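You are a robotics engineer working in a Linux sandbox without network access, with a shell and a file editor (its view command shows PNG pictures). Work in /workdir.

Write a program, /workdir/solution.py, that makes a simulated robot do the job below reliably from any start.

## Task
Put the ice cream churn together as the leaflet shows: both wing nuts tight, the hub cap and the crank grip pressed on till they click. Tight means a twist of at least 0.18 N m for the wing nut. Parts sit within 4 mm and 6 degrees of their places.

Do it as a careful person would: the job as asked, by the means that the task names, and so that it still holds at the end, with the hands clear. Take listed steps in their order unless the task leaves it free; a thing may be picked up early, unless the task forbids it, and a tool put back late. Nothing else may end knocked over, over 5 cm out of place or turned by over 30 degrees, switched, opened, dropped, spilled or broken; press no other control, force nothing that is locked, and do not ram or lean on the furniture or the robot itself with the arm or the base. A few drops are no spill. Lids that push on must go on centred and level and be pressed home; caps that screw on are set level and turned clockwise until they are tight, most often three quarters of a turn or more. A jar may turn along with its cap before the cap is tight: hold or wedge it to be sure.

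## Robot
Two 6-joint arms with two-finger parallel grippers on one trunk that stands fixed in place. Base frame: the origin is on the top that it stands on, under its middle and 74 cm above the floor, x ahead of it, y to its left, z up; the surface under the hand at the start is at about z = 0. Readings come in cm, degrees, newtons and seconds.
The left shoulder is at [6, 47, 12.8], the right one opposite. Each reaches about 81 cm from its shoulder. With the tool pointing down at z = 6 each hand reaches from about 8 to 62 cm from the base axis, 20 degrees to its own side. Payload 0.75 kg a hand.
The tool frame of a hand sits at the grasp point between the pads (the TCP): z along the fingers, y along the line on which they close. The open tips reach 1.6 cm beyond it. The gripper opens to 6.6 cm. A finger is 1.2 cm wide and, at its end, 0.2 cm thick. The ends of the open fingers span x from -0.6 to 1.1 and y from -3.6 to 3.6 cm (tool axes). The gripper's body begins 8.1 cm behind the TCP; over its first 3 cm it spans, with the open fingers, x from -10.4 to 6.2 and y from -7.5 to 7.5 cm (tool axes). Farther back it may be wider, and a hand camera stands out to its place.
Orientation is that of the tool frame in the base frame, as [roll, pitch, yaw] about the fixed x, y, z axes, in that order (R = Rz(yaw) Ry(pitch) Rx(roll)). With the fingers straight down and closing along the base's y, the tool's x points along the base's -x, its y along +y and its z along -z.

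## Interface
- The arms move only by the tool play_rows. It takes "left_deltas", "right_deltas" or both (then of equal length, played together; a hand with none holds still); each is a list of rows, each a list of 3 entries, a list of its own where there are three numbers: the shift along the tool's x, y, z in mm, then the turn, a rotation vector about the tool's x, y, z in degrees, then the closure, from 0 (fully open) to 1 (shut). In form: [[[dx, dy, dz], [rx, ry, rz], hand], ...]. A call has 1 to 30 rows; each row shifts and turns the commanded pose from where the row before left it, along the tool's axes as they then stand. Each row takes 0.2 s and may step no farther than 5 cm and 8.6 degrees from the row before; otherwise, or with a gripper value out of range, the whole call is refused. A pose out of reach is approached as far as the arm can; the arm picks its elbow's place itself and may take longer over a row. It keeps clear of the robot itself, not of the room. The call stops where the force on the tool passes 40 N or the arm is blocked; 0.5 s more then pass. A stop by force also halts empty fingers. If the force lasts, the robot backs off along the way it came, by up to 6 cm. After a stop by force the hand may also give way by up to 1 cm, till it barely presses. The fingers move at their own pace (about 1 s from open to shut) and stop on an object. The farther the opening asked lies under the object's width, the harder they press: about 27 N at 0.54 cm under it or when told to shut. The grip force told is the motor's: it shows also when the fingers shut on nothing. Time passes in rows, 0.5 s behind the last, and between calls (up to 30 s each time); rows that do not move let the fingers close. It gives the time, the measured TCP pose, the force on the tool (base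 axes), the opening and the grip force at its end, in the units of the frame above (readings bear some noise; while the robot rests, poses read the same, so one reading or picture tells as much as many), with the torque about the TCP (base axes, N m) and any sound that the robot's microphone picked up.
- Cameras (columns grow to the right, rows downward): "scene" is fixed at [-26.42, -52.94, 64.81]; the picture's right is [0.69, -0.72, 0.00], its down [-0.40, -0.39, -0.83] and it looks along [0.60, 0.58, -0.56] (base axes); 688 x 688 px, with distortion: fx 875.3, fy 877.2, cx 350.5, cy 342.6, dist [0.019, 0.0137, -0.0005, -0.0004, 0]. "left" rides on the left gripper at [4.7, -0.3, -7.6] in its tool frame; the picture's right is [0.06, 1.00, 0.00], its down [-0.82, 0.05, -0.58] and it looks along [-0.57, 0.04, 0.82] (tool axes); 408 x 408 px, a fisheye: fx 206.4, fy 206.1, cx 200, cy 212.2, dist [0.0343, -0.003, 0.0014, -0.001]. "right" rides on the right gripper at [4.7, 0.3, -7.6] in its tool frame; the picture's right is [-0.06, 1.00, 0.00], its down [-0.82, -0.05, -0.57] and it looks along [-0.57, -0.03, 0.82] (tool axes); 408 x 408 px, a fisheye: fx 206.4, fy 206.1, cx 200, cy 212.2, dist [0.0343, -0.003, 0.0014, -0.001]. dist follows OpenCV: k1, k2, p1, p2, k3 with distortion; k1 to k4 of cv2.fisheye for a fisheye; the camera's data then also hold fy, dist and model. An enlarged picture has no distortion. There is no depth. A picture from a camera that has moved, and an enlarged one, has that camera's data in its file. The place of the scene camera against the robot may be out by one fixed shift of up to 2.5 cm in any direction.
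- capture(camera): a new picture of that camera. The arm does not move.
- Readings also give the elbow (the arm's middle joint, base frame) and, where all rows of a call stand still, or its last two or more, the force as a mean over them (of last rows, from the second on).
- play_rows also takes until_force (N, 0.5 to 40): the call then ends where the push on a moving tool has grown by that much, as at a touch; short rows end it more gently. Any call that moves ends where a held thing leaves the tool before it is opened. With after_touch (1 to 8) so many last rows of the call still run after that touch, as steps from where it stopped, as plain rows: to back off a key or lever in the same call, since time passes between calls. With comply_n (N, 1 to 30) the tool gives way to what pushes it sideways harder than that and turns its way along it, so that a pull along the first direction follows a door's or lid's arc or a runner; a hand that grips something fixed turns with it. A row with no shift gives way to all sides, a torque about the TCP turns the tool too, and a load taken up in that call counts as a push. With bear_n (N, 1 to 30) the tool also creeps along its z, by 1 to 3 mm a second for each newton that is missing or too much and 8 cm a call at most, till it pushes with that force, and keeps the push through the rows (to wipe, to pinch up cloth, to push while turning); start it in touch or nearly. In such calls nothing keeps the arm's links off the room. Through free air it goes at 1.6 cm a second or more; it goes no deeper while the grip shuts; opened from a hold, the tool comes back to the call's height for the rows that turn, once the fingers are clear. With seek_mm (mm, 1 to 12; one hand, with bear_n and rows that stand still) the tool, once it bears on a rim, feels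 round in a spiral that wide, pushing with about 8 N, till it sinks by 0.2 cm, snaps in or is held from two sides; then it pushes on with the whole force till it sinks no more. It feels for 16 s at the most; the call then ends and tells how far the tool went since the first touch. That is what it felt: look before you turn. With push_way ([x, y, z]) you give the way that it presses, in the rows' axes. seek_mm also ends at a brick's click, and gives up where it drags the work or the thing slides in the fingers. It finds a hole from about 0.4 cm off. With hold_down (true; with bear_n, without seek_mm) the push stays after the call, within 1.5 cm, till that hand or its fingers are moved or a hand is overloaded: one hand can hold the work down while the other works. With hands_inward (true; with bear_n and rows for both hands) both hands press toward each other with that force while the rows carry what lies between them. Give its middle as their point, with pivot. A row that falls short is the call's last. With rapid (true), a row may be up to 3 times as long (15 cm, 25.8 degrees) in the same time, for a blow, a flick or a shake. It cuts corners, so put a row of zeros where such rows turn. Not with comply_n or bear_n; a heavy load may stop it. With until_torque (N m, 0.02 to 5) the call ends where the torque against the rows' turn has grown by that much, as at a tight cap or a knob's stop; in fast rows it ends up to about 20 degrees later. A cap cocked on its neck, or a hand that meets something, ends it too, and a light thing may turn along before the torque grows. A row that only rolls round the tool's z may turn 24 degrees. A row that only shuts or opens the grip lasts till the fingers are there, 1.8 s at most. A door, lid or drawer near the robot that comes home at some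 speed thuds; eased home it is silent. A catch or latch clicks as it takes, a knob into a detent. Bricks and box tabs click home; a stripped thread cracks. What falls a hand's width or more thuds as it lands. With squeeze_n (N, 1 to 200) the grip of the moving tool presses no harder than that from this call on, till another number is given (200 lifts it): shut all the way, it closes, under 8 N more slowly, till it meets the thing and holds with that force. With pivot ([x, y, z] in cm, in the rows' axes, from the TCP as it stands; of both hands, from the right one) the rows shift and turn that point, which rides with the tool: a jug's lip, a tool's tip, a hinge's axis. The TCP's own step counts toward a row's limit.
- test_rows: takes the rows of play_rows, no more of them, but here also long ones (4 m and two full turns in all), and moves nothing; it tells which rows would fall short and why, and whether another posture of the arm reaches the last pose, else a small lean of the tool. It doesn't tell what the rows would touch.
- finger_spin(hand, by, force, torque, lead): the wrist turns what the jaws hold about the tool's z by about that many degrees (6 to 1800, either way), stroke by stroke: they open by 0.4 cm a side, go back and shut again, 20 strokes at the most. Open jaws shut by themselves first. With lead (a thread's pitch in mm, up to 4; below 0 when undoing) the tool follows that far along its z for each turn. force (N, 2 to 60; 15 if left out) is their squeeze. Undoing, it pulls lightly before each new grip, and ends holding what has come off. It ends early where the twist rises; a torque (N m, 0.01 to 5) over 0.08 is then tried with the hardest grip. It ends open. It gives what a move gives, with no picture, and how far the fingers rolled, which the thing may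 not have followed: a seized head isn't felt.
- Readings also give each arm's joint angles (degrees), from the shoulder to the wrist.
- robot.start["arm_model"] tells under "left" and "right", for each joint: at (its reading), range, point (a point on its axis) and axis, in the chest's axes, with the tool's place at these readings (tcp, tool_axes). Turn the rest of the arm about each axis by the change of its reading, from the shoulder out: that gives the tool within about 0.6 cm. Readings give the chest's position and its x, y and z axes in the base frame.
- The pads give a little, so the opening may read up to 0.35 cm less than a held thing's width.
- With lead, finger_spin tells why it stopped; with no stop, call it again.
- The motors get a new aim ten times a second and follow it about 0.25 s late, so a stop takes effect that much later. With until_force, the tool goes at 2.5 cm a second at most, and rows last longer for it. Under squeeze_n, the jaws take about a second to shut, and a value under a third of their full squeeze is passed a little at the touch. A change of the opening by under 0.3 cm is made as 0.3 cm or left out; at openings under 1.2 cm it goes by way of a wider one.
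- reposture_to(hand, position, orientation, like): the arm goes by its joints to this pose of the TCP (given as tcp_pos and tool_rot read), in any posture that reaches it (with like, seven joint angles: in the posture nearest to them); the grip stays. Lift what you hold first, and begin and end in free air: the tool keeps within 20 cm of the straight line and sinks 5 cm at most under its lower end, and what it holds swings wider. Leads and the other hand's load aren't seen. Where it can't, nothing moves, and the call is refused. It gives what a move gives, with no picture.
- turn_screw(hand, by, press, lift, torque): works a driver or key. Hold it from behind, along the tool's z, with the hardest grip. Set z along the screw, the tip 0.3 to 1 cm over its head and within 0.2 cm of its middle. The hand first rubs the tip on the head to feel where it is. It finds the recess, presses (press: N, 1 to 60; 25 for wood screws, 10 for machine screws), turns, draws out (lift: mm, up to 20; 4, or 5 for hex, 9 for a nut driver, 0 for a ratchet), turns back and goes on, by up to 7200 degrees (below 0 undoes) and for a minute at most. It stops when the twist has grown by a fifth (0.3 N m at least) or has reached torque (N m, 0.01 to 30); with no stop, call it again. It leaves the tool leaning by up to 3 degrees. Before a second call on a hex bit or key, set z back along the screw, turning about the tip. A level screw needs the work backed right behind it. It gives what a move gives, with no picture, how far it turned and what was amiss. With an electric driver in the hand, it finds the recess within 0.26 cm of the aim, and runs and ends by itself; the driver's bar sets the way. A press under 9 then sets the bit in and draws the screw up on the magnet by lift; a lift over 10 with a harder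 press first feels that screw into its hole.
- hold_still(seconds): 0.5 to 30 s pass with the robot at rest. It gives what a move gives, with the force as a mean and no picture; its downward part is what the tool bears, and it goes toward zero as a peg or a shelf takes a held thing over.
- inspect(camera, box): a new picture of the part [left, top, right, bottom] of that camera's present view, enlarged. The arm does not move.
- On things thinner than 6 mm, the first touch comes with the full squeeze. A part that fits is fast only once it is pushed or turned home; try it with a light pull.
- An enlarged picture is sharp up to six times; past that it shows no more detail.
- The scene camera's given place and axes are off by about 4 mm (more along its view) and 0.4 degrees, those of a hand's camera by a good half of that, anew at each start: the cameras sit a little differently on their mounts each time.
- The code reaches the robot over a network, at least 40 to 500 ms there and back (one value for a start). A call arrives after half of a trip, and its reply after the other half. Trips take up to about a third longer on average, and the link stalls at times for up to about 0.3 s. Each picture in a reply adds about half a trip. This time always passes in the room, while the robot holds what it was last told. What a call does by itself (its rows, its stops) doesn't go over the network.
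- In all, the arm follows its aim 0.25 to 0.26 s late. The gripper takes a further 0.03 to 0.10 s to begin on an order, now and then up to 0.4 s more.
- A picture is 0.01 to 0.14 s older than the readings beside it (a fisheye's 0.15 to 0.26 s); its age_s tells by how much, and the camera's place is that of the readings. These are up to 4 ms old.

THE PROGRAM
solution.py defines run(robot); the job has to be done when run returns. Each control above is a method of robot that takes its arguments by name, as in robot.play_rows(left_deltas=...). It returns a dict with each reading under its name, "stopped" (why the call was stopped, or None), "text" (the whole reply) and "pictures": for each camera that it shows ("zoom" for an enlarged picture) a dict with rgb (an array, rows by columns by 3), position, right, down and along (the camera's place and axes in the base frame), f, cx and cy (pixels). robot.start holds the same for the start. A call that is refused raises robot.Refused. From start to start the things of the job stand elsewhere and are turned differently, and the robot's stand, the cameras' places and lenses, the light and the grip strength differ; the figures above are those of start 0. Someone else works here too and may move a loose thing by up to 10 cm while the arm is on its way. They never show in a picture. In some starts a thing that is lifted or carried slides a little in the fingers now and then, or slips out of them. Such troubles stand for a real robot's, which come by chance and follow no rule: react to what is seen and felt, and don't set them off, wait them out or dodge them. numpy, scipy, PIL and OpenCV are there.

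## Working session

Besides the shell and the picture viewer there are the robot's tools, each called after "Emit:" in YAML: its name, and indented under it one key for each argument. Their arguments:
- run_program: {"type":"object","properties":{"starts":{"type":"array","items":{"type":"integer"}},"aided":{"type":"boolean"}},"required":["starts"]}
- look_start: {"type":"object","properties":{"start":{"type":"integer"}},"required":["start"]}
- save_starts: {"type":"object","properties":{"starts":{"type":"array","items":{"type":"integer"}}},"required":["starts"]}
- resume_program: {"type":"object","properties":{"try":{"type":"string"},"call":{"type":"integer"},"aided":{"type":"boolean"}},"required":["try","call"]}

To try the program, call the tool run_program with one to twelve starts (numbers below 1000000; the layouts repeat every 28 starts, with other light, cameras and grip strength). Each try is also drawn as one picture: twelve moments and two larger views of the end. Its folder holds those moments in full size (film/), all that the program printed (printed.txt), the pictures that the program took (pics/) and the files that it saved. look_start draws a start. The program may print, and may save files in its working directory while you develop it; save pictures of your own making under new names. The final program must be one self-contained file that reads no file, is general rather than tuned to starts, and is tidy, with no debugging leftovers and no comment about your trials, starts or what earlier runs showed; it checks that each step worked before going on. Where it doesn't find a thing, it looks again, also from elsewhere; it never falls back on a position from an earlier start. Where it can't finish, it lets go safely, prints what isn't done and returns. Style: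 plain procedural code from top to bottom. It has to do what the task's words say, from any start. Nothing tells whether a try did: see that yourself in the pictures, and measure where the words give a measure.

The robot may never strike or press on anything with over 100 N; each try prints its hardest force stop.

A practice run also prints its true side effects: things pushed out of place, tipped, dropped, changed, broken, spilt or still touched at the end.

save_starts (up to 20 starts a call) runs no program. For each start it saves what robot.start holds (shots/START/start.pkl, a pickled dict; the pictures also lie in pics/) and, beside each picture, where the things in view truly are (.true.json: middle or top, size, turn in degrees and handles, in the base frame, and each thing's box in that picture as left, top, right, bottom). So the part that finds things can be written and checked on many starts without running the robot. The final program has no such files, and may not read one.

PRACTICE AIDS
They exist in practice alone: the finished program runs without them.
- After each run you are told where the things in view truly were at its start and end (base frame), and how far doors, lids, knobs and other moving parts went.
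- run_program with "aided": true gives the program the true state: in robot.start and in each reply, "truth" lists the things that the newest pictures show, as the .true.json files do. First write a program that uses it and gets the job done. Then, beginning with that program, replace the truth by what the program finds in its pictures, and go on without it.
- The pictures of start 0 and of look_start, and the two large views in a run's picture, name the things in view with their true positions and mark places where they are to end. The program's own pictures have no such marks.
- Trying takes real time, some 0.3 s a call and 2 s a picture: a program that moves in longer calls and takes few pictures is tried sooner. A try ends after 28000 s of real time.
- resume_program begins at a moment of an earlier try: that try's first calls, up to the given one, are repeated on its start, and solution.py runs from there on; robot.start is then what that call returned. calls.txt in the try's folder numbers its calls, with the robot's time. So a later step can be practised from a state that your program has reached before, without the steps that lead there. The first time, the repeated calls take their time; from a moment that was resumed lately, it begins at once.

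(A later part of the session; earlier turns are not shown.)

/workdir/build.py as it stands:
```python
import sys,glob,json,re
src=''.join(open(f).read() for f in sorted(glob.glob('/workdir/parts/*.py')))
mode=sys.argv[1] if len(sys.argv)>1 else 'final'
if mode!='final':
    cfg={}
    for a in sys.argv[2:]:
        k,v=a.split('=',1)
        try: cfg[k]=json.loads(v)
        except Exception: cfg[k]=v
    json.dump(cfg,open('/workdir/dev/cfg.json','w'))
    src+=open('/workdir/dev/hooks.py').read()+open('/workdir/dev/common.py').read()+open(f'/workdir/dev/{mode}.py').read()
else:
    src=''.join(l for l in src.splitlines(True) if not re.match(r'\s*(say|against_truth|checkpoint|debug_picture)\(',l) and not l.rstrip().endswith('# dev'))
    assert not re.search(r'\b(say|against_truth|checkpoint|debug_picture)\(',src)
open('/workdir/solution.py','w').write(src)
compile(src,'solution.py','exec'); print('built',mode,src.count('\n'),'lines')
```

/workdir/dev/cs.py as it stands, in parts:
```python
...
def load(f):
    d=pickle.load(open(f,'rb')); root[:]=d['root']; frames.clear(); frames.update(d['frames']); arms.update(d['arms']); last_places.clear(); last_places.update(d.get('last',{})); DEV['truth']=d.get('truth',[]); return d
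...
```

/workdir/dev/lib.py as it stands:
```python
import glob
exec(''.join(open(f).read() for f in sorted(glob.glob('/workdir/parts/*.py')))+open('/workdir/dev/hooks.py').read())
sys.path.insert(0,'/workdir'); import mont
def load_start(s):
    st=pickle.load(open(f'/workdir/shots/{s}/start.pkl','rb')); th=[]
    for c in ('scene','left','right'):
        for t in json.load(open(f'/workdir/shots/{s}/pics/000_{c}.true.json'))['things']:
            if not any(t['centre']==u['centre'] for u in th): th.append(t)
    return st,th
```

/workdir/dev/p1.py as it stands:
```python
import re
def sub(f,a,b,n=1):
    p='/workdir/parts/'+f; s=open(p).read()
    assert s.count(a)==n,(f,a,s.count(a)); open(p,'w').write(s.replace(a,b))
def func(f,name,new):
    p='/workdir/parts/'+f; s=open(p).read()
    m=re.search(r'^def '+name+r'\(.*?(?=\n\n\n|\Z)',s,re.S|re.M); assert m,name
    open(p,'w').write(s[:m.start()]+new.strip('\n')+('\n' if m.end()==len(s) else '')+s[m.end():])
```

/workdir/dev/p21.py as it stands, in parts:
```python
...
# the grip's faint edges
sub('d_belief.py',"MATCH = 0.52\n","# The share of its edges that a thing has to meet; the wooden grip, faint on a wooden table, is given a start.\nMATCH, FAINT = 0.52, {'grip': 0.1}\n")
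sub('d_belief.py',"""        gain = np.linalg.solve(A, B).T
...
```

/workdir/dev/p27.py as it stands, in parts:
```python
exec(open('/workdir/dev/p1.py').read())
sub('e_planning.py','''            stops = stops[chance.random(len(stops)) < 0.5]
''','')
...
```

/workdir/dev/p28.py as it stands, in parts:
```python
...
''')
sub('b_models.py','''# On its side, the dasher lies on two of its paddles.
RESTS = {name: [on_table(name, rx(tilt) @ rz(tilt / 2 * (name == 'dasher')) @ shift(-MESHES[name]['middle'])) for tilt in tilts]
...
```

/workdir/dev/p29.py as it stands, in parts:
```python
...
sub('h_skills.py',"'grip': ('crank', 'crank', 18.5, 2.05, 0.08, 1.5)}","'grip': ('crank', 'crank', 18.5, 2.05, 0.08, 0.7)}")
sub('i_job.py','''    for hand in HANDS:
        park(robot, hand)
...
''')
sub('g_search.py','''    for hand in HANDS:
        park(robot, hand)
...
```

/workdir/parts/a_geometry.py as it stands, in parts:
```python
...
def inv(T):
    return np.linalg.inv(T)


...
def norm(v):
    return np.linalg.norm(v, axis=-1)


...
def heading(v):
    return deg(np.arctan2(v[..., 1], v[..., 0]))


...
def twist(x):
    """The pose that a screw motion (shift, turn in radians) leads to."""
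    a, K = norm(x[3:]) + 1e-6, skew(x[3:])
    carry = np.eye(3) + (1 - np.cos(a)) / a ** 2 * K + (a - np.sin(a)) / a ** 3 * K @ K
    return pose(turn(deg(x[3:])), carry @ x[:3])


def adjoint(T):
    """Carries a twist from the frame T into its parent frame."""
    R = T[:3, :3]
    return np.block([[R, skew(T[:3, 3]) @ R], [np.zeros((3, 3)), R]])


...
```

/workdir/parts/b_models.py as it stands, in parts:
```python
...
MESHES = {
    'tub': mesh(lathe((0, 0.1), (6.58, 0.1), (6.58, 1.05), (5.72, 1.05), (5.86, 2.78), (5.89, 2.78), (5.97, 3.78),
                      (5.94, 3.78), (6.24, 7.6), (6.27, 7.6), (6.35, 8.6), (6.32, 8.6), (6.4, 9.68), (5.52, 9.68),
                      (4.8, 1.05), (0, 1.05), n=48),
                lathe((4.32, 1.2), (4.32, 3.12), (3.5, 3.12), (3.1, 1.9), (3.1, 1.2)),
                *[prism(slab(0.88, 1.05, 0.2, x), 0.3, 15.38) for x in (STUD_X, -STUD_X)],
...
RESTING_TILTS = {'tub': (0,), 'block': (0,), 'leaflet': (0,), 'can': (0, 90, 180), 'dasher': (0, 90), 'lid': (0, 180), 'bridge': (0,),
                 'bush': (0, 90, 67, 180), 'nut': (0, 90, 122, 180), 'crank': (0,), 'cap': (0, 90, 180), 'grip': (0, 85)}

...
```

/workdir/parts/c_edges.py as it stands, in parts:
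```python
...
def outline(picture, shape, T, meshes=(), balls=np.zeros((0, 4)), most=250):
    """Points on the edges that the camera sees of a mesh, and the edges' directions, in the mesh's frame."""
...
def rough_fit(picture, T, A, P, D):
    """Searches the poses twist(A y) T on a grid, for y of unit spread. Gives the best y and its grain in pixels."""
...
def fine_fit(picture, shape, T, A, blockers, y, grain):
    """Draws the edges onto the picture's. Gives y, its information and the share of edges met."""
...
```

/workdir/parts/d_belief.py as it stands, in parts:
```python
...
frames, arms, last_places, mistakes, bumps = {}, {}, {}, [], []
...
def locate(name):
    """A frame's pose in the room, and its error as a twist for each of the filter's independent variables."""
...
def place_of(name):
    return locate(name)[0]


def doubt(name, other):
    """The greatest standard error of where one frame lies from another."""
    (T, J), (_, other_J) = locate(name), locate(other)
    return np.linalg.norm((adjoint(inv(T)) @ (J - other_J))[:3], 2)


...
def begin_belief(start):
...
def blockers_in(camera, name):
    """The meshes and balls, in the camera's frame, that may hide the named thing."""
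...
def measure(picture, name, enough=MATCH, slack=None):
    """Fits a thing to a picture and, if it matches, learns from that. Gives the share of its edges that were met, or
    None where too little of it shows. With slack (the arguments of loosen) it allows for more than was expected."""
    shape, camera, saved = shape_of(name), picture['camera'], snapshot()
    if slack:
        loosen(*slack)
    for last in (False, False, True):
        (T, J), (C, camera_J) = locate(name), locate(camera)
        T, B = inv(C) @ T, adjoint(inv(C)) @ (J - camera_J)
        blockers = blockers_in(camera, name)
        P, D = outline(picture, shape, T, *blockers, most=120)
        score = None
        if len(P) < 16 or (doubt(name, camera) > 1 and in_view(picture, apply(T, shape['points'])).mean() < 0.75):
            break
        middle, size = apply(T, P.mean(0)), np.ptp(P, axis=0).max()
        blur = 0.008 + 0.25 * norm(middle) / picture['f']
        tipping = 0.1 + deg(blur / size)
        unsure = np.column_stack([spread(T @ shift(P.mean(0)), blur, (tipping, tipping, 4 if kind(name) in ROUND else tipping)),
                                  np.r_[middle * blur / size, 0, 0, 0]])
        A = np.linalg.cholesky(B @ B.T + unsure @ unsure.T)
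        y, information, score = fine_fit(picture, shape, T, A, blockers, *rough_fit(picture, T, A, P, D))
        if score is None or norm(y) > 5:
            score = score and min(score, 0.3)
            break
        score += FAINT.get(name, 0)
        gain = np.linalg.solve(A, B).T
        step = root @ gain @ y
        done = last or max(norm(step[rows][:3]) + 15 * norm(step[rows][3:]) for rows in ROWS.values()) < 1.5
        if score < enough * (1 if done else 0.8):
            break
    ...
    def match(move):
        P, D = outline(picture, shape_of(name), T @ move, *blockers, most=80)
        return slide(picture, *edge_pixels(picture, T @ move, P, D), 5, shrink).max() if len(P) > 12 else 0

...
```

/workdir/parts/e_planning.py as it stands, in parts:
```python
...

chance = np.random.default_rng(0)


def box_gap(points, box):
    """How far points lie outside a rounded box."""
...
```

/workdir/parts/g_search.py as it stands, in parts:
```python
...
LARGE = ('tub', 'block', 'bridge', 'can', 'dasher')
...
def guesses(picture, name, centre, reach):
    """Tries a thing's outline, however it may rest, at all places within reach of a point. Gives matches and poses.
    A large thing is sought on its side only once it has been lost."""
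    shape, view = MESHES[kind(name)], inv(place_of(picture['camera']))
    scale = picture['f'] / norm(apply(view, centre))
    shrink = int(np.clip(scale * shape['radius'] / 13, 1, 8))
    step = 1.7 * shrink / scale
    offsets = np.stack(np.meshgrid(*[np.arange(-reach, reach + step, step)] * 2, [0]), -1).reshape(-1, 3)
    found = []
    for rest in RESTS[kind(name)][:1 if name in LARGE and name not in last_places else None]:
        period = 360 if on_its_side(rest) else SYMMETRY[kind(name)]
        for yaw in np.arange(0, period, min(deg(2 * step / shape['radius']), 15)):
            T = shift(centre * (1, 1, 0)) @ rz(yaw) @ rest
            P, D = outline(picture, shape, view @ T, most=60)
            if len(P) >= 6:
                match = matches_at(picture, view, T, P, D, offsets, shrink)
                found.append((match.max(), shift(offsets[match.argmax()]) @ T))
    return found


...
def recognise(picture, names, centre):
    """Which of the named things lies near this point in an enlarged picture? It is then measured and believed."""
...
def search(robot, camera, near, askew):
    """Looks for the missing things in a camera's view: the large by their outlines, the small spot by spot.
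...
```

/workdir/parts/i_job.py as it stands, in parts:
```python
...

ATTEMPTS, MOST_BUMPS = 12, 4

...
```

View /workdir/pics/a.png

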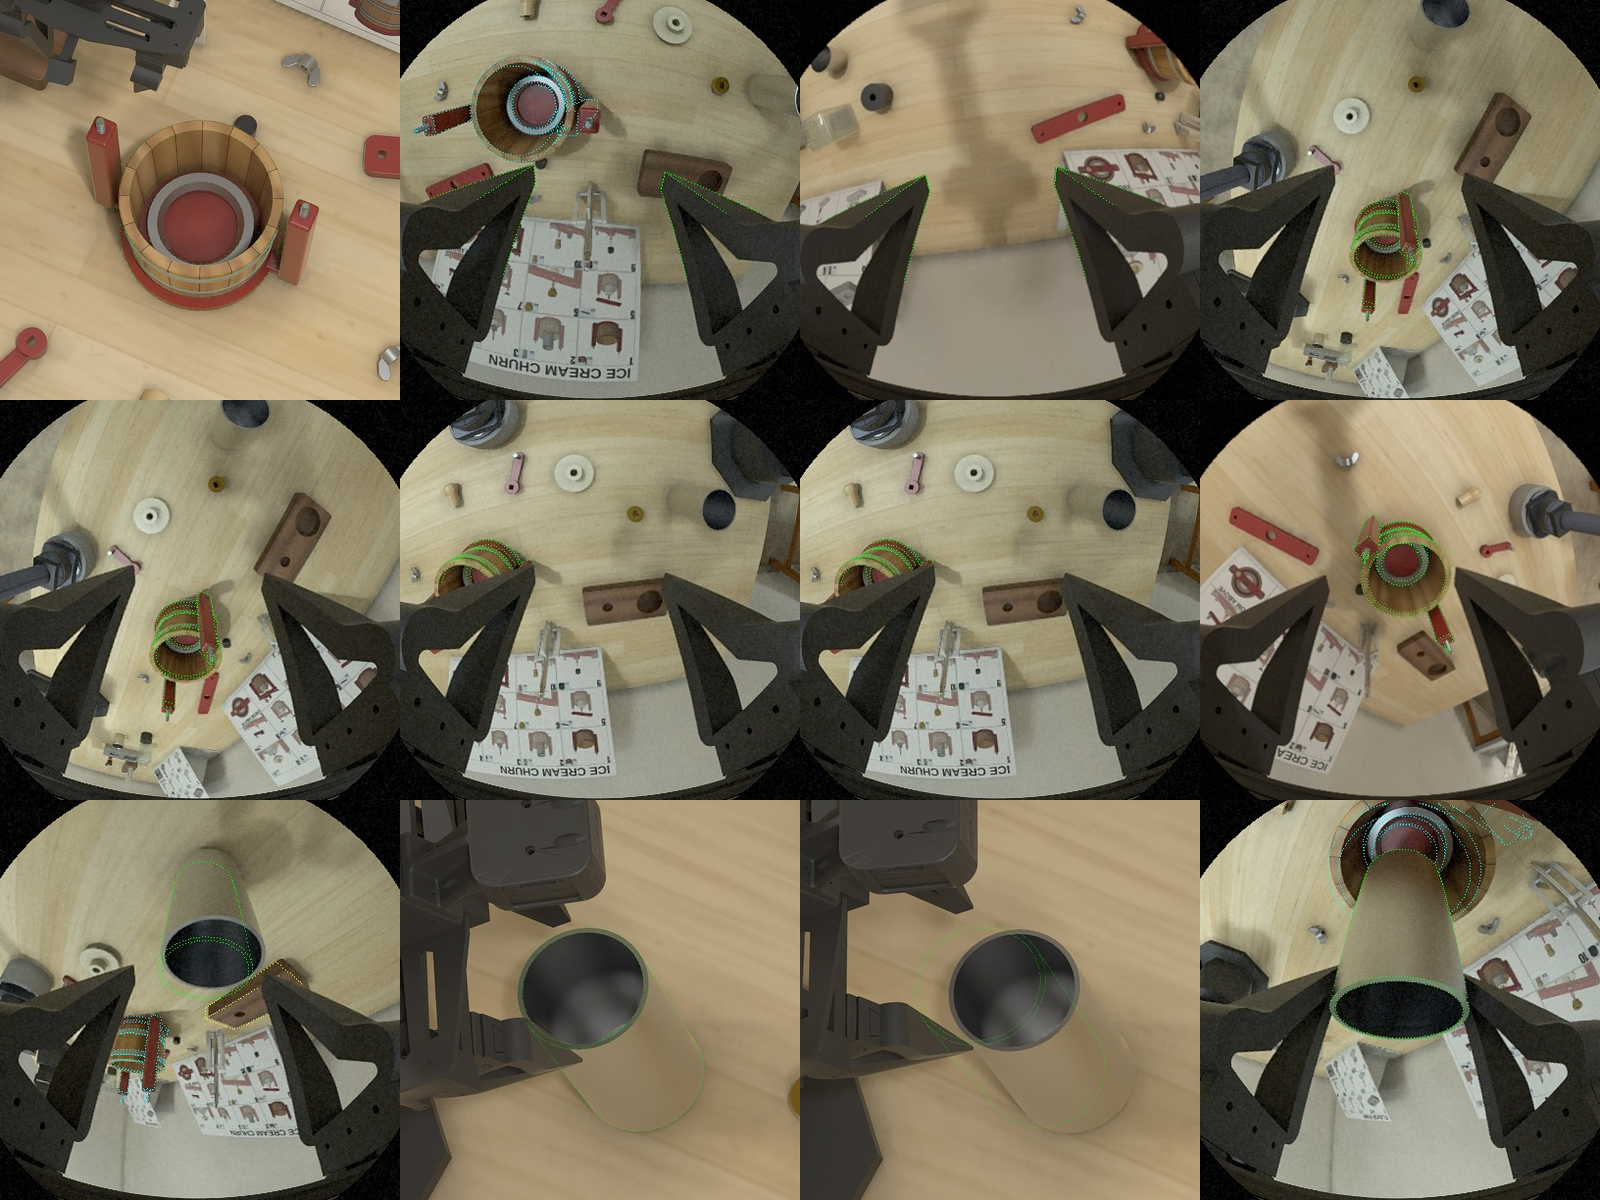

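```bash
cd /workdir; sed -n '/^def edge_maps/,$p' parts/c_edges.py; python - <<'EOF'
import glob,re
for d in sorted(glob.glob('/workdir/runs/04[3-8]_*')+glob.glob('/workdir/runs/050_*')):
    try: L=open(d+'/log.txt').read().split('\n')
    except: continue
    s=[]
    for l in L[:16]:
        m=re.match(r'\[(\d+)\]   pic \d+ (left|right) camera f206(.*)',l)
        if m and int(m.group(1))<24:
            t=re.search(r'tub (\S+)',m.group(3)); s.append(m.group(2)[0]+(t.group(1)[2:] if t else '--'))
    print(d.split('start')[-1],' '.join(s),end=' | ')
EOF
```

```text
def edge_maps(picture, shrink):
    """For twelve directions of the normal, how strong an edge lies at each pixel of the shrunk picture."""
    if ('edges', shrink) not in picture:
        tones = np.log(smooth(picture)) @ TONES
        tones[..., 1:] = cv2.GaussianBlur(np.ascontiguousarray(tones[..., 1:]), (0, 0), 0.6)
        tones = cv2.resize(tones, None, fx=1 / shrink, fy=1 / shrink, interpolation=cv2.INTER_AREA)
        gx, gy = cv2.Sobel(tones, -1, 1, 0, scale=0.25), cv2.Sobel(tones, -1, 0, 1, scale=0.25)
        xx, yy, xy = (gx * gx).sum(2), (gy * gy).sum(2), (gx * gy).sum(2)
        step, angle = np.sqrt(xx + yy), np.arctan2(2 * xy, xx - yy)
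        step = np.maximum(step - np.minimum(cv2.blur(step, (9, 9)), 0.05) - 0.008, 0)
        maps = [step / (step + 0.04) * np.maximum(np.cos(angle - k * np.pi / 6), 0) ** 3 for k in range(12)]
        picture['edges', shrink] = np.stack([cv2.GaussianBlur(cv2.dilate(m, np.ones((3, 3))), (0, 0), 0.8) for m in maps])
    return picture['edges', shrink]


def slide(picture, u, n, steps, shrink):
    """How well the edge points match for each shift of up to so many steps of the shrunk picture."""
    maps = edge_maps(picture, shrink)
    if picture.get(('padded', shrink), (-1,))[0] < steps:
        picture['padded', shrink] = steps, np.pad(maps, ((0, 0), (steps, steps), (steps, steps)), constant_values=0.15)
    pad, padded = picture['padded', shrink]
    corners = np.clip(np.round((u + 0.5) / shrink - 0.5).astype(int), 0, maps.shape[1] - 1) + pad - steps
    score = np.zeros((2 * steps + 1, 2 * steps + 1), np.float32)
    for (x, y), k in zip(corners, np.round(heading(n) / 15).astype(int) % 12):
        score += padded[k, y:y + 2 * steps + 1, x:x + 2 * steps + 1]
    return score / len(u)


def rough_fit(picture, T, A, P, D):
    """Searches the poses twist(A y) T on a grid, for y of unit spread. Gives the best y and its grain in pixels."""
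    u, n = edge_pixels(picture, T, P, D)
    rates = pixel_rates(picture, apply(T, P)) @ A
    gain = np.linalg.pinv(rates.mean(0), 1e-3)
    bending = np.einsum('nc,nck->nk', n, rates - rates @ gain @ rates.mean(0))
    _, sizes, modes = np.linalg.svd(bending / np.sqrt(len(P)), full_matrices=False)
    reach = 3 * np.linalg.norm(rates.mean(0), 2)
    if reach < 4 and sizes[0] < 1.5:
        return np.zeros(6), 1
    shrink = int(np.clip(min(max(reach / 20, sizes[0] / 2), np.ptp(u, axis=0).max() / 28), 1, 6))
    steps = int(min(reach / shrink + 2, 70))
    shifts = np.stack(np.meshgrid(*[np.arange(-steps, steps + 1) * shrink] * 2), -1) @ gain.T
    counts = np.minimum((1.1 * sizes[:3] / shrink + 0.4).astype(int), (4, 2, 1))
    axes = [np.arange(-k, k + 1) * 2.4 / (k + 0.5) for k in counts]
    best = -np.inf, None
    for y in np.stack(np.meshgrid(*axes), -1).reshape(-1, 3) @ modes[:3]:
        if norm(y) < 3:
            score = slide(picture, *edge_pixels(picture, twist(A @ y) @ T, P, D), steps, shrink)
            score = score - 0.008 * ((shifts + y) ** 2).sum(-1)
            if score.max() > best[0]:
                best = score.max(), y + shifts.reshape(-1, 6)[score.argmax()]
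    return best[1], shrink


def fine_fit(picture, shape, T, A, blockers, y, grain):
    """Draws the edges onto the picture's. Gives y, its information and the share of edges met."""
    widths = [w for w in (7, 5, 3.5, 2.5) if w < 1.5 * grain + 1.2] + [1.8, 1.3, 1.0, 0.8]
    for k, width in enumerate(widths):
        if k % 2 == 0 or width < 1:
            P, D = outline(picture, shape, twist(A @ y) @ T, *blockers)
            if len(P) < 12:
                return y, np.eye(6), None
            u, n = edge_pixels(picture, twist(A @ y) @ T, P, D)
            offsets, strengths = tone_steps(picture, u, n, int(2.5 * width) + 1)
        for _ in range(3):
            X = apply(twist(A @ y) @ T, P)
            gaps = offsets - ((pixels(picture, X) - u) * n).sum(1)[:, None]
            pulls = strengths ** 2 * np.exp(-0.5 * (gaps / width) ** 2)
            gap, met = (pulls * gaps).sum(1) / (pulls.sum(1) + 1e-12), pulls.sum(1) / (pulls.sum(1) + 0.15)
            J = np.einsum('nc,nck->nk', n, pixel_rates(picture, X)) @ A
            weighted = J.T * met / (3 + width ** 2)
            information = np.eye(6) + weighted @ J
            y = y + np.linalg.solve(information, weighted @ gap - y)
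    return y, information, float(met.mean())
84 l-- r-- l77 l78 l78 l79 r67 r68 r69 | 85 l77 r72 l77 l77 l76 l76 r69 r69 r65 r65 | 86 l73 r-- l72 l73 l71 l71 r75 r74 r71 r71 | 87 l-- r71 l77 l77 l78 l78 r70 r70 r67 r67 | 88 l77 r-- l77 l76 l77 l76 r68 r69 r70 r71 | 89 l-- r74 l71 l70 l67 l67 r72 r72 r75 r75 | 92 l-- r73 l74 l74 l75 l75 r72 r72 r70 r71 | 93 l-- r-- l77 l77 l77 l76 r73 r73 | 94 l-- r72 l68 l68 l70 l71 r71 r72 r75 r74 | 95 l81 r-- l78 l78 l78 l77 r71 r71 r68 r69 | 96 l77 r-- l77 l76 l77 l76 r76 r75 | 97 l-- r-- l73 l73 l75 l75 r68 r68 r67 r66 | 98 l-- r77 l74 l72 l71 l72 r75 r75 | 99 l78 r75 l79 l80 l78 l77 r72 r71 r73 r72 | 92 l-- r73 l75 l75 l75 l75 r72 r71 r72 r71 | 93 l-- r-- l78 l78 l77 l77 r72 r72 | 94 l-- r73 l68 l69 l71 l71 r72 r72 r75 r75 | 95 l80 r-- l78 l79 l78 l79 r70 r71 r69 r70 | 96 l77 r-- l77 l77 l77 l76 r75 r75 | 97 l-- r-- l73 l72 l75 l74 r69 r69 r66 r67 | 98 l-- r76 l72 l71 l72 l72 r74 r76 | 99 l78 r75 l80 l80 l78 l78 r73 r72 r73 r74 | 100 l79 r-- l78 l78 l79 l79 r69 r70 r73 r71 | 101 l77 r74 l77 l77 l77 l77 r72 r72 r71 r70 | 102 l77 r-- l75 l73 l74 l74 r69 r69 | 103 l-- r-- | 104 l-- r-- l74 l73 l76 l75 r74 r74 r74 r73 | 105 l-- r-- | 106 l74 r75 l73 l72 l72 l72 r69 r69 r72 r71 | 107 l-- r-- l73 l74 l76 l76 r66 r65 | 108 l-- r-- l80 l79 l80 l81 r70 r70 r74 r73 | 109 l-- r-- l77 l77 l78 l78 r65 r66 r67 r67 | 110 l79 r70 l75 l75 l75 l75 r65 r65 r69 r70 | 111 l-- r68 l74 l73 l74 l74 r65 r65 r70 r70 | 112 l-- r73 l69 l70 l74 l74 r71 r71 r74 | 113 l75 r76 l78 l77 l79 l78 r72 r72 r70 r70 | 114 l-- r-- l79 l79 l77 l77 r70 r71 r64 r64 | 115 l78 r-- l76 l78 l78 l77 r65 r65 r61 r61 | 116 l77 r76 l75 l75 l75 l76 r71 r71 r72 r72 | 117 l-- r76 l71 l70 l65 l68 r75 r76 r76 r77 | 118 l76 r72 l69 l69 l68 l68 r68 r68 r70 r70 | 119 l-- r-- l79 l79 l78 l78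 r68 r69 r70 r69 | 120 l58 r-- l61 l62 l68 l68 r73 r74 r74 r74 | 121 l-- r74 l74 l74 l74 l76 r76 r76 r75 | 122 l-- r67 l71 l71 l74 l74 r63 r64 r66 r66 | 123 l75 r-- l75 l76 l75 l76 r72 r72 r66 r65 | 124 l-- r-- l78 l78 l76 l76 r71 r70 r69 | 125 l76 r-- l69 l69 l74 l74 r66 r66 r63 r65 | 126 l-- r78 l74 l74 l73 l74 r75 r75 | 127 l76 r69 l75 l75 l73 l74 r66 r66 r66 r67 | 142 l-- r-- | 
```

Emit:
save_starts:
  starts: [120]

```text
shots/120: start.pkl, pics/000_scene.true.json, pics/000_right.true.json, pics/000_left.true.json
```

```bash
cd /workdir; cat runs/050_start120/pics/001_zoom.json; echo; cat > dev/t9.py <<'EOF'
exec(open('/workdir/dev/lib.py').read())
from PIL import Image
def load_pic(run,n):
    f=glob.glob(f'{run}/pics/{n:03d}_*.json')[0]; d=json.load(open(f)); d['rgb']=np.array(Image.open(f[:-4]+'png').convert('RGB')); return d
st,th=load_start(120); begin_belief(st)
z=load_pic('/workdir/runs/050_start120',1); print({k:v for k,v in z.items() if k!='rgb'})
z=dict(z,camera='scene')
print(recognise(z,['tub'],np.array([27.89,-7,9.26])), place_of('tub')[:3,3], heading(place_of('tub')[:3,0]))
p=dict(st['pictures']['left'],camera='left camera')
print(measure(p,'left fingers'), doubt('tub','left camera'))
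name,camera='tub','left camera'; shape=MESHES['tub']
(T, J), (C, camera_J) = locate(name), locate(camera)
T, B = inv(C) @ T, adjoint(inv(C)) @ (J - camera_J)
blockers = blockers_in(camera, name); P, D = outline(p, shape, T, *blockers, most=120)
A=np.linalg.cholesky(B@B.T+1e-8*np.eye(6))
y0,g=rough_fit(p,T,A,P,D); print('rough',y0,g)
y,_,s=fine_fit(p,shape,T,A,blockers,y0,g); print(y,s)
for k in range(4):
    y,_,s=fine_fit(p,shape,T,A,blockers,y,g); print(' again',y,s)
import time
for k in range(12):
    t=time.time(); ys=chance.normal(0,1,6); U=twist(A@ys)@T; P, D = outline(p, shape, U, *blockers, most=120); y1,g=rough_fit(p,U,A,P,D)
    y,_,s=fine_fit(p,shape,T,A,blockers,ys+y1,g); print(y,'%.2f'%s,'%.2f s'%(time.time()-t))
EOF
python dev/t9.py
```

```text
{"position": [-12.6, -24.39, 138.3], "right": [0.3986, -0.9171, 0.0], "down": [-0.873, -0.3794, -0.3065], "along": [0.2811, 0.1222, -0.9519], "f": 2997.5, "cx": 340.3, "cy": 396.5, "age_s": 0.123}
{'position': [-12.6, -24.39, 138.3], 'right': [0.3986, -0.9171, 0.0], 'down': [-0.873, -0.3794, -0.3065], 'along': [0.2811, 0.1222, -0.9519], 'f': 2997.5, 'cx': 340.3, 'cy': 396.5, 'age_s': 0.123}
[0]   recognise scene [27.89 -7.    9.26] tub 0.74
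[0]   pic 1
tub [27.35 -7.58 -0.1 ] 89.79592646654191
0.7987308313675175 3.797890919530318
rough [ 0.2  -0.28  0.33  0.08  0.17  0.12] 4
[-1.08  0.4  -0.23 -0.08  1.99  2.26] 0.5743511980225806
 again [-1.02  0.39 -0.07 -0.11  1.56  2.29] 0.5605452295563816
 again [-0.89  0.31  0.08 -0.12  1.14  2.1 ] 0.5514760680385921
 again [-0.99  0.32 -0.02 -0.19  1.44  2.15] 0.5511470427377247
 again [-0.79  0.09  0.13 -0.39  0.98  1.69] 0.5334323064928848
[ 0.72 -0.63  0.16 -0.68 -0.23  0.32] 0.76 0.07 s
[-0.83  0.1   0.11 -0.39  1.08  1.68] 0.55 0.07 s
[-0.7  -0.04  0.26 -0.5   0.66  1.38] 0.54 0.07 s
[-0.68 -0.03  0.23 -0.46  0.71  1.38] 0.53 0.07 s
[-0.82  0.11  0.12 -0.35  1.05  1.68] 0.55 0.08 s
[-1.08  0.42 -0.21 -0.06  1.94  2.3 ] 0.57 0.06 s
[-0.96  0.29 -0.01 -0.2   1.4   2.04] 0.55 0.07 s
[ 0.74 -0.64  0.18 -0.69 -0.3   0.31] 0.77 0.06 s
[-0.86  0.17  0.09 -0.33  1.13  1.86] 0.55 0.07 s
[-0.49 -0.28  0.46 -0.73  0.07  0.93] 0.52 0.06 s
[ 0.72 -0.65  0.17 -0.7  -0.23  0.27] 0.77 0.06 s
[ 0.77 -0.67  0.18 -0.72 -0.32  0.25] 0.77 0.06 s
```

```bash
cd /workdir; cat > dev/p30.py <<'EOF'
from p1 import *
sub('e_planning.py','''chance = np.random.default_rng(0)


''','')
sub('c_edges.py','''    return y, information, float(met.mean())
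''','''    return y, information, float(met.mean())


def best_fit(picture, shape, T, A, blockers, restarts):
    """A rough fit and then a fine one; with restarts, the best of so many more from random poses."""
    fits = []
    for y in [np.zeros(6), *chance.normal(0, 1, (restarts, 6))]:
        P, D = outline(picture, shape, twist(A @ y) @ T, *blockers, most=120)
        if len(P) >= 16:
            step, grain = rough_fit(picture, twist(A @ y) @ T, A, P, D)
            fits.append(fine_fit(picture, shape, T, A, blockers, y + step, grain))
    return max(fits, key=lambda fit: (fit[2] or 0) - 0.004 * norm(fit[0]) ** 2)
''')
sub('d_belief.py','''        P, D = outline(picture, shape, T, *blockers, most=120)
        score = None
''','''        P, _ = outline(picture, shape, T, *blockers, most=120)
        score = None
''')
sub('d_belief.py','''        y, information, score = fine_fit(picture, shape, T, A, blockers, *rough_fit(picture, T, A, P, D))
''','''        # The tub's many rings invite false fits, and the arms are gauged by it.
        y, information, score = best_fit(picture, shape, T, A, blockers, 16 * (name == 'tub' and doubt(name, camera) > 0.7))
''')
EOF
cd dev && python p30.py; cd ..; head -30 parts/a_geometry.py; for s in 126 127; do L=runs/050_start$s/log.txt; awk -F'[][]' '/^Setback/ || ($2>=700 && $2<=1420)' $L | grep -E "Setback|askew|plan crank|caught|crank 0.[0-9]+$|on churn" | grep -v "recognise.*0.00" | grep -vE "askew.* 0\.[0-4]" | cut -c1-150 | head -50; done
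```

```text
"""Put the ice cream churn together with two arms.

Every part has a model whose edges are fitted to the pictures. One Kalman filter keeps the places of the
parts together with the errors of the cameras and arms. Lengths are in cm, angles in degrees.
"""
import cv2
import numpy as np
from scipy.spatial.transform import Rotation

rad, deg = np.radians, np.degrees


# ---------------------------------------------------------------- poses: 4 x 4 matrices, or stacks of them

def shift(x, y=None, z=None):
    p = np.asarray(x, float) if y is None else np.stack(np.broadcast_arrays(x, y, z), -1)
    T = np.tile(np.eye(4), p.shape[:-1] + (1, 1))
    T[..., :3, 3] = p
    return T


def about(i, j, angle):
    a = rad(angle)
    T = np.tile(np.eye(4), np.shape(a) + (1, 1))
    T[..., i, i] = T[..., j, j] = np.cos(a)
    T[..., j, i], T[..., i, j] = np.sin(a), -np.sin(a)
    return T


def rx(angle):
[844] plan crank right tilt 0 None at [0. 0. 1.] 
[850]   pic 338 right camera f206 crank 0.78
[850]   pic 339 right camera f724 crank 0.78
[850]   pic 340 scene f5553 bridge 0.83 crank 0.70
[854]   pic 341 right camera f206 crank 0.77
[854]   pic 342 right camera f607 crank 0.77
[863]   pic 343 right camera f206 crank 0.75
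[863]   pic 344 right camera f503 crank 0.77
[863]   pic 345 scene f5553 crank 0.68
Setback with the crank: stopped in row 7 (right hand): the held thing left the tool; the commanded pose is now the measured one.
[982]   askew? scene [ 21.2 -29.6   0.5] crank 0.69 86.10349127932994
[983]   askew? scene [ 23.43 -28.42   1.08] crank 0.69 89.91461022464493
[983] plan crank right tilt -9 (array([38.  ,  0.  ,  0.91]), 49) at [0.02 0.1  0.9 ] PINCH
[988]   pic 433 right camera f206 crank 0.74
[988]   pic 434 right camera f719 crank 0.76
[988]   pic 435 scene f5556 tub 0.74 bridge 0.83 crank 0.59
[992]   pic 436 right camera f206 crank 0.75
[992]   pic 437 right camera f620 crank 0.76
[1000]   pic 438 right camera f206 crank 0.77
[1000]   pic 439 right camera f503 crank 0.77
[1000]   pic 440 scene f5568 crank 0.60
[1005]   pic 441 right camera f206 crank 0.79
[1005]   pic 442 right camera f503 crank 0.77
[1005]   pic 443 scene f5556 crank 0.67
[1009]   pic 444 right camera f206 block 0.82 crank 0.79
[1009]   pic 445 right camera f589 crank 0.75
[1009]   pic 446 scene f5604 tub 0.71 bridge 0.83 crank 0.72
[1018]   pic 447 right camera f206 tub 0.80 block 0.83 crank 0.79
[1018]   pic 448 right camera f799 crank 0.74
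[1018]   pic 449 scene f5553 tub 0.70 bridge 0.82 crank 0.79
[1018] plan crank right tilt 10 None at [0.02 0.01 1.  ] 
[1024]   pic 450 right camera f206 tub 0.54 block 0.80 crank 0.69
[1024]   pic 451 right camera f720 crank 0.73
[1024]   pic 452 scene f5553 tub 0.71 bridge 0.81 crank 0.75
[1028]   pic 453 right camera f206 block 0.80 crank 0.65
[1028]   pic 454 right camera f611 crank 0.73
Setback with the crank: stopped in row 7 (right hand): the held thing left the tool; the commanded pose is now the measured one.
[1161]   askew? scene [ 43.2 -10.    0.5] crank 0.68 85.84019187034288
[1162]   askew? scene [ 40.75 -11.66   1.09] crank 0.69 92.49000552364211
[1162] plan crank right tilt -162 (array([40.  ,  0.  ,  0.94]), 52) at [ 0.03 -0.1   0.9 ] PINCH
[1168]   pic 544 right camera f206 crank 0.75
[1168]   pic 545 right camera f716 crank 0.73
[1168]   pic 546 scene f5556 tub 0.72 bridge 0.81 crank 0.64
[1172]   pic 547 right camera f206 crank 0.76
[1172]   pic 548 right camera f625 crank 0.74
[1180]   pic 549 right camera f206 crank 0.77
[1180]   pic 550 right camera f503 crank 0.73
[1180]   pic 551 scene f5556 crank 0.66
[1184]   pic 552 right camera f206 crank 0.76
[1184]   pic 553 right camera f503 crank 0.74
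[701]   pic 282 left camera f206 crank 0.75
[701]   pic 283 left camera f650 crank 0.72
[710]   pic 284 left camera f206 crank 0.79
[710]   pic 285 left camera f529 crank 0.72
Setback with the crank: stopped in row 7 (left hand): the held thing left the tool; the commanded pose is now the measured one.
[734]   on churn? crank 0.513133634032516 [-5.01 -1.92 -1.9 ] 69.27367367974287
[846]   askew? scene [13.2 -1.2  0.5] crank 0.75 92.54424772610894
[847]   askew? scene [14.88 -1.38  0.99] crank 0.73 90.89300404516517
[847] plan crank right tilt -171 (array([12.  , 12.  ,  1.65]), 50) at [-0.04 -0.09  0.9 ] PINCH
[855]   pic 375 right camera f206 tub 0.69 bridge 0.66 crank 0.75
[855]   pic 376 right camera f695 crank 0.63
[855]   pic 377 scene f4168 tub 0.63 crank 0.74
[859]   pic 378 right camera f206 tub 0.73 crank 0.74
[859]   pic 379 right camera f594 crank 0.60
[867]   pic 380 right camera f206 crank 0.70
[867]   pic 381 right camera f464 crank 0.67
[867]   pic 382 scene f4162 crank 0.77
[871]   pic 383 right camera f206 crank 0.73
[871]   pic 384 right camera f464 crank 0.67
[871]   pic 385 scene f4159 crank 0.70
[875]   pic 386 right camera f206 tub 0.70 crank 0.74
[875]   pic 387 right camera f577 crank 0.64
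[875]   pic 388 scene f4156 bridge 0.81 crank 0.71
[885]   pic 389 right camera f206 tub 0.69 block 0.78 crank 0.36
[885]   pic 390 right camera f803 crank 0.28
[885]   pic 391 scene f4195 bridge 0.81 crank 0.35
[885] plan crank right tilt 20 None at [-0.03  0.02  0.99] 
[890]   pic 392 right camera f206 crank 0.28
[890]   pic 393 right camera f686 crank 0.19
[890]   pic 394 scene f4165 bridge 0.80 crank 0.26
[891]   pic 395 right camera f206 crank 0.51
[891]   caught up crank 0.5104030428312469
Setback with the crank: the crank is not as it was.
[1011]   askew? scene [ 34.8 -22.8   0.5] crank 0.71 92.6734929155751
[1012]   askew? scene [ 36.88 -19.     1.01] crank 0.70 85.92323997945202
[1012] plan crank right tilt 18 (array([10.  , 16.  ,  1.83]), 46) at [-0.03 -0.09  0.91] PINCH
[1017]   pic 481 right camera f206 tub 0.72 crank 0.73
[1017]   pic 482 right camera f687 crank 0.68
[1017]   pic 483 scene f4156 bridge 0.80 crank 0.63
[1021]   pic 484 right camera f206 crank 0.67
[1021]   pic 485 right camera f580 crank 0.61
[1030]   pic 486 right camera f206 crank 0.70
[1030]   pic 487 right camera f464 crank 0.68
[1030]   pic 488 scene f4168 crank 0.64
[1034]   pic 489 right camera f206 crank 0.74
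[1034]   pic 490 right camera f464 crank 0.72
[1034]   pic 491 scene f4156 crank 0.67
[1038]   pic 492 right camera f206 tub 0.71 block 0.75 crank 0.73
[1038]   pic 493 right camera f592 crank 0.68
[1038]   pic 494 scene f4159 bridge 0.81 crank 0.70
```

```bash
cd /workdir; cat > dev/p31.py <<'EOF'
from p1 import *
sub('a_geometry.py','rad, deg = np.radians, np.degrees\n','rad, deg = np.radians, np.degrees\nchance = np.random.default_rng(0)\n')
sub('b_models.py',"'crank': (0,), 'cap'","'crank': (0, 90, -90), 'cap'")
sub('g_search.py','''    A large thing is sought on its side only once it has been lost."""''','''    The crank and the large things are sought on their sides only once they have been lost."""''')
sub('g_search.py',"[:1 if name in LARGE and name not in last_places else None]","[:1 if name in (*LARGE, 'crank') and name not in last_places else None]")
sub('i_job.py','ATTEMPTS, MOST_BUMPS = 12, 4','ATTEMPTS, MOST_BUMPS = 15, 4')
EOF
cd dev && python p31.py; cd ..; python - <<'EOF'
exec(open('/workdir/dev/t9.py').read().split("name,camera='tub'")[0])
print(measure(p,'tub'), place_of('tub')[:3,3], place_of('left stand')[:3,3], arms['left']['errors'])
EOF
python build.py xd 'all=[["can","way"],["dasher","way"],["lid","way"],["bridge","way"],["bush","way"],["first nut","way"],["crank","way"],["cap","way"],["grip","way"]]' noscrew=1; cat dev/sumd.py
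```

```text
{'position': [-12.6, -24.39, 138.3], 'right': [0.3986, -0.9171, 0.0], 'down': [-0.873, -0.3794, -0.3065], 'along': [0.2811, 0.1222, -0.9519], 'f': 2997.5, 'cx': 340.3, 'cy': 396.5, 'age_s': 0.123}
[0]   recognise scene [27.89 -7.    9.26] tub 0.74
[0]   pic 1
tub [27.35 -7.58 -0.1 ] 89.79065791191888
0.7987308313675175 3.79769525397096
0.7794598786685764 [27.04 -6.59 -0.1 ] [ 0.08 -0.24  0.15] [ 0.62  0.2  -0.48 -1.51 -0.08 -1.16  0.    0.02 -0.04  0.    0.   -0.  ]
built xd 2468 lines
import sys,glob,re
for d in sorted(glob.glob('/workdir/runs/'+sys.argv[1]+'_*'),key=lambda d:int(d.split('start')[-1])):
    print('==',d.split('/')[-1]); last=''
    for l in open(d+'/log.txt').read().split('\n'):
        m=re.match(r'\[(\d+)\]',l)
        if m: last=m.group(1)
        if 'on purpose' in l: continue
        if l.startswith('Setback'): print('  ',last,l[17:110])
        elif re.search(r'DROP|FOUND|on churn|askew\? .* 0\.[6-9]|Error|line \d+, in',l): print('  ',re.sub(r'array|np.float64|(?<=\.\d\d)\d+','',l)[:170])
        elif '] plan ' in l and '-p' in sys.argv: print('  ',re.sub(r'array|np.float64','',l)[:110])
        elif re.search('checkpoint .* done',l): print('   OK',l.split('checkpoint ')[1].split(' done')[0])
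```

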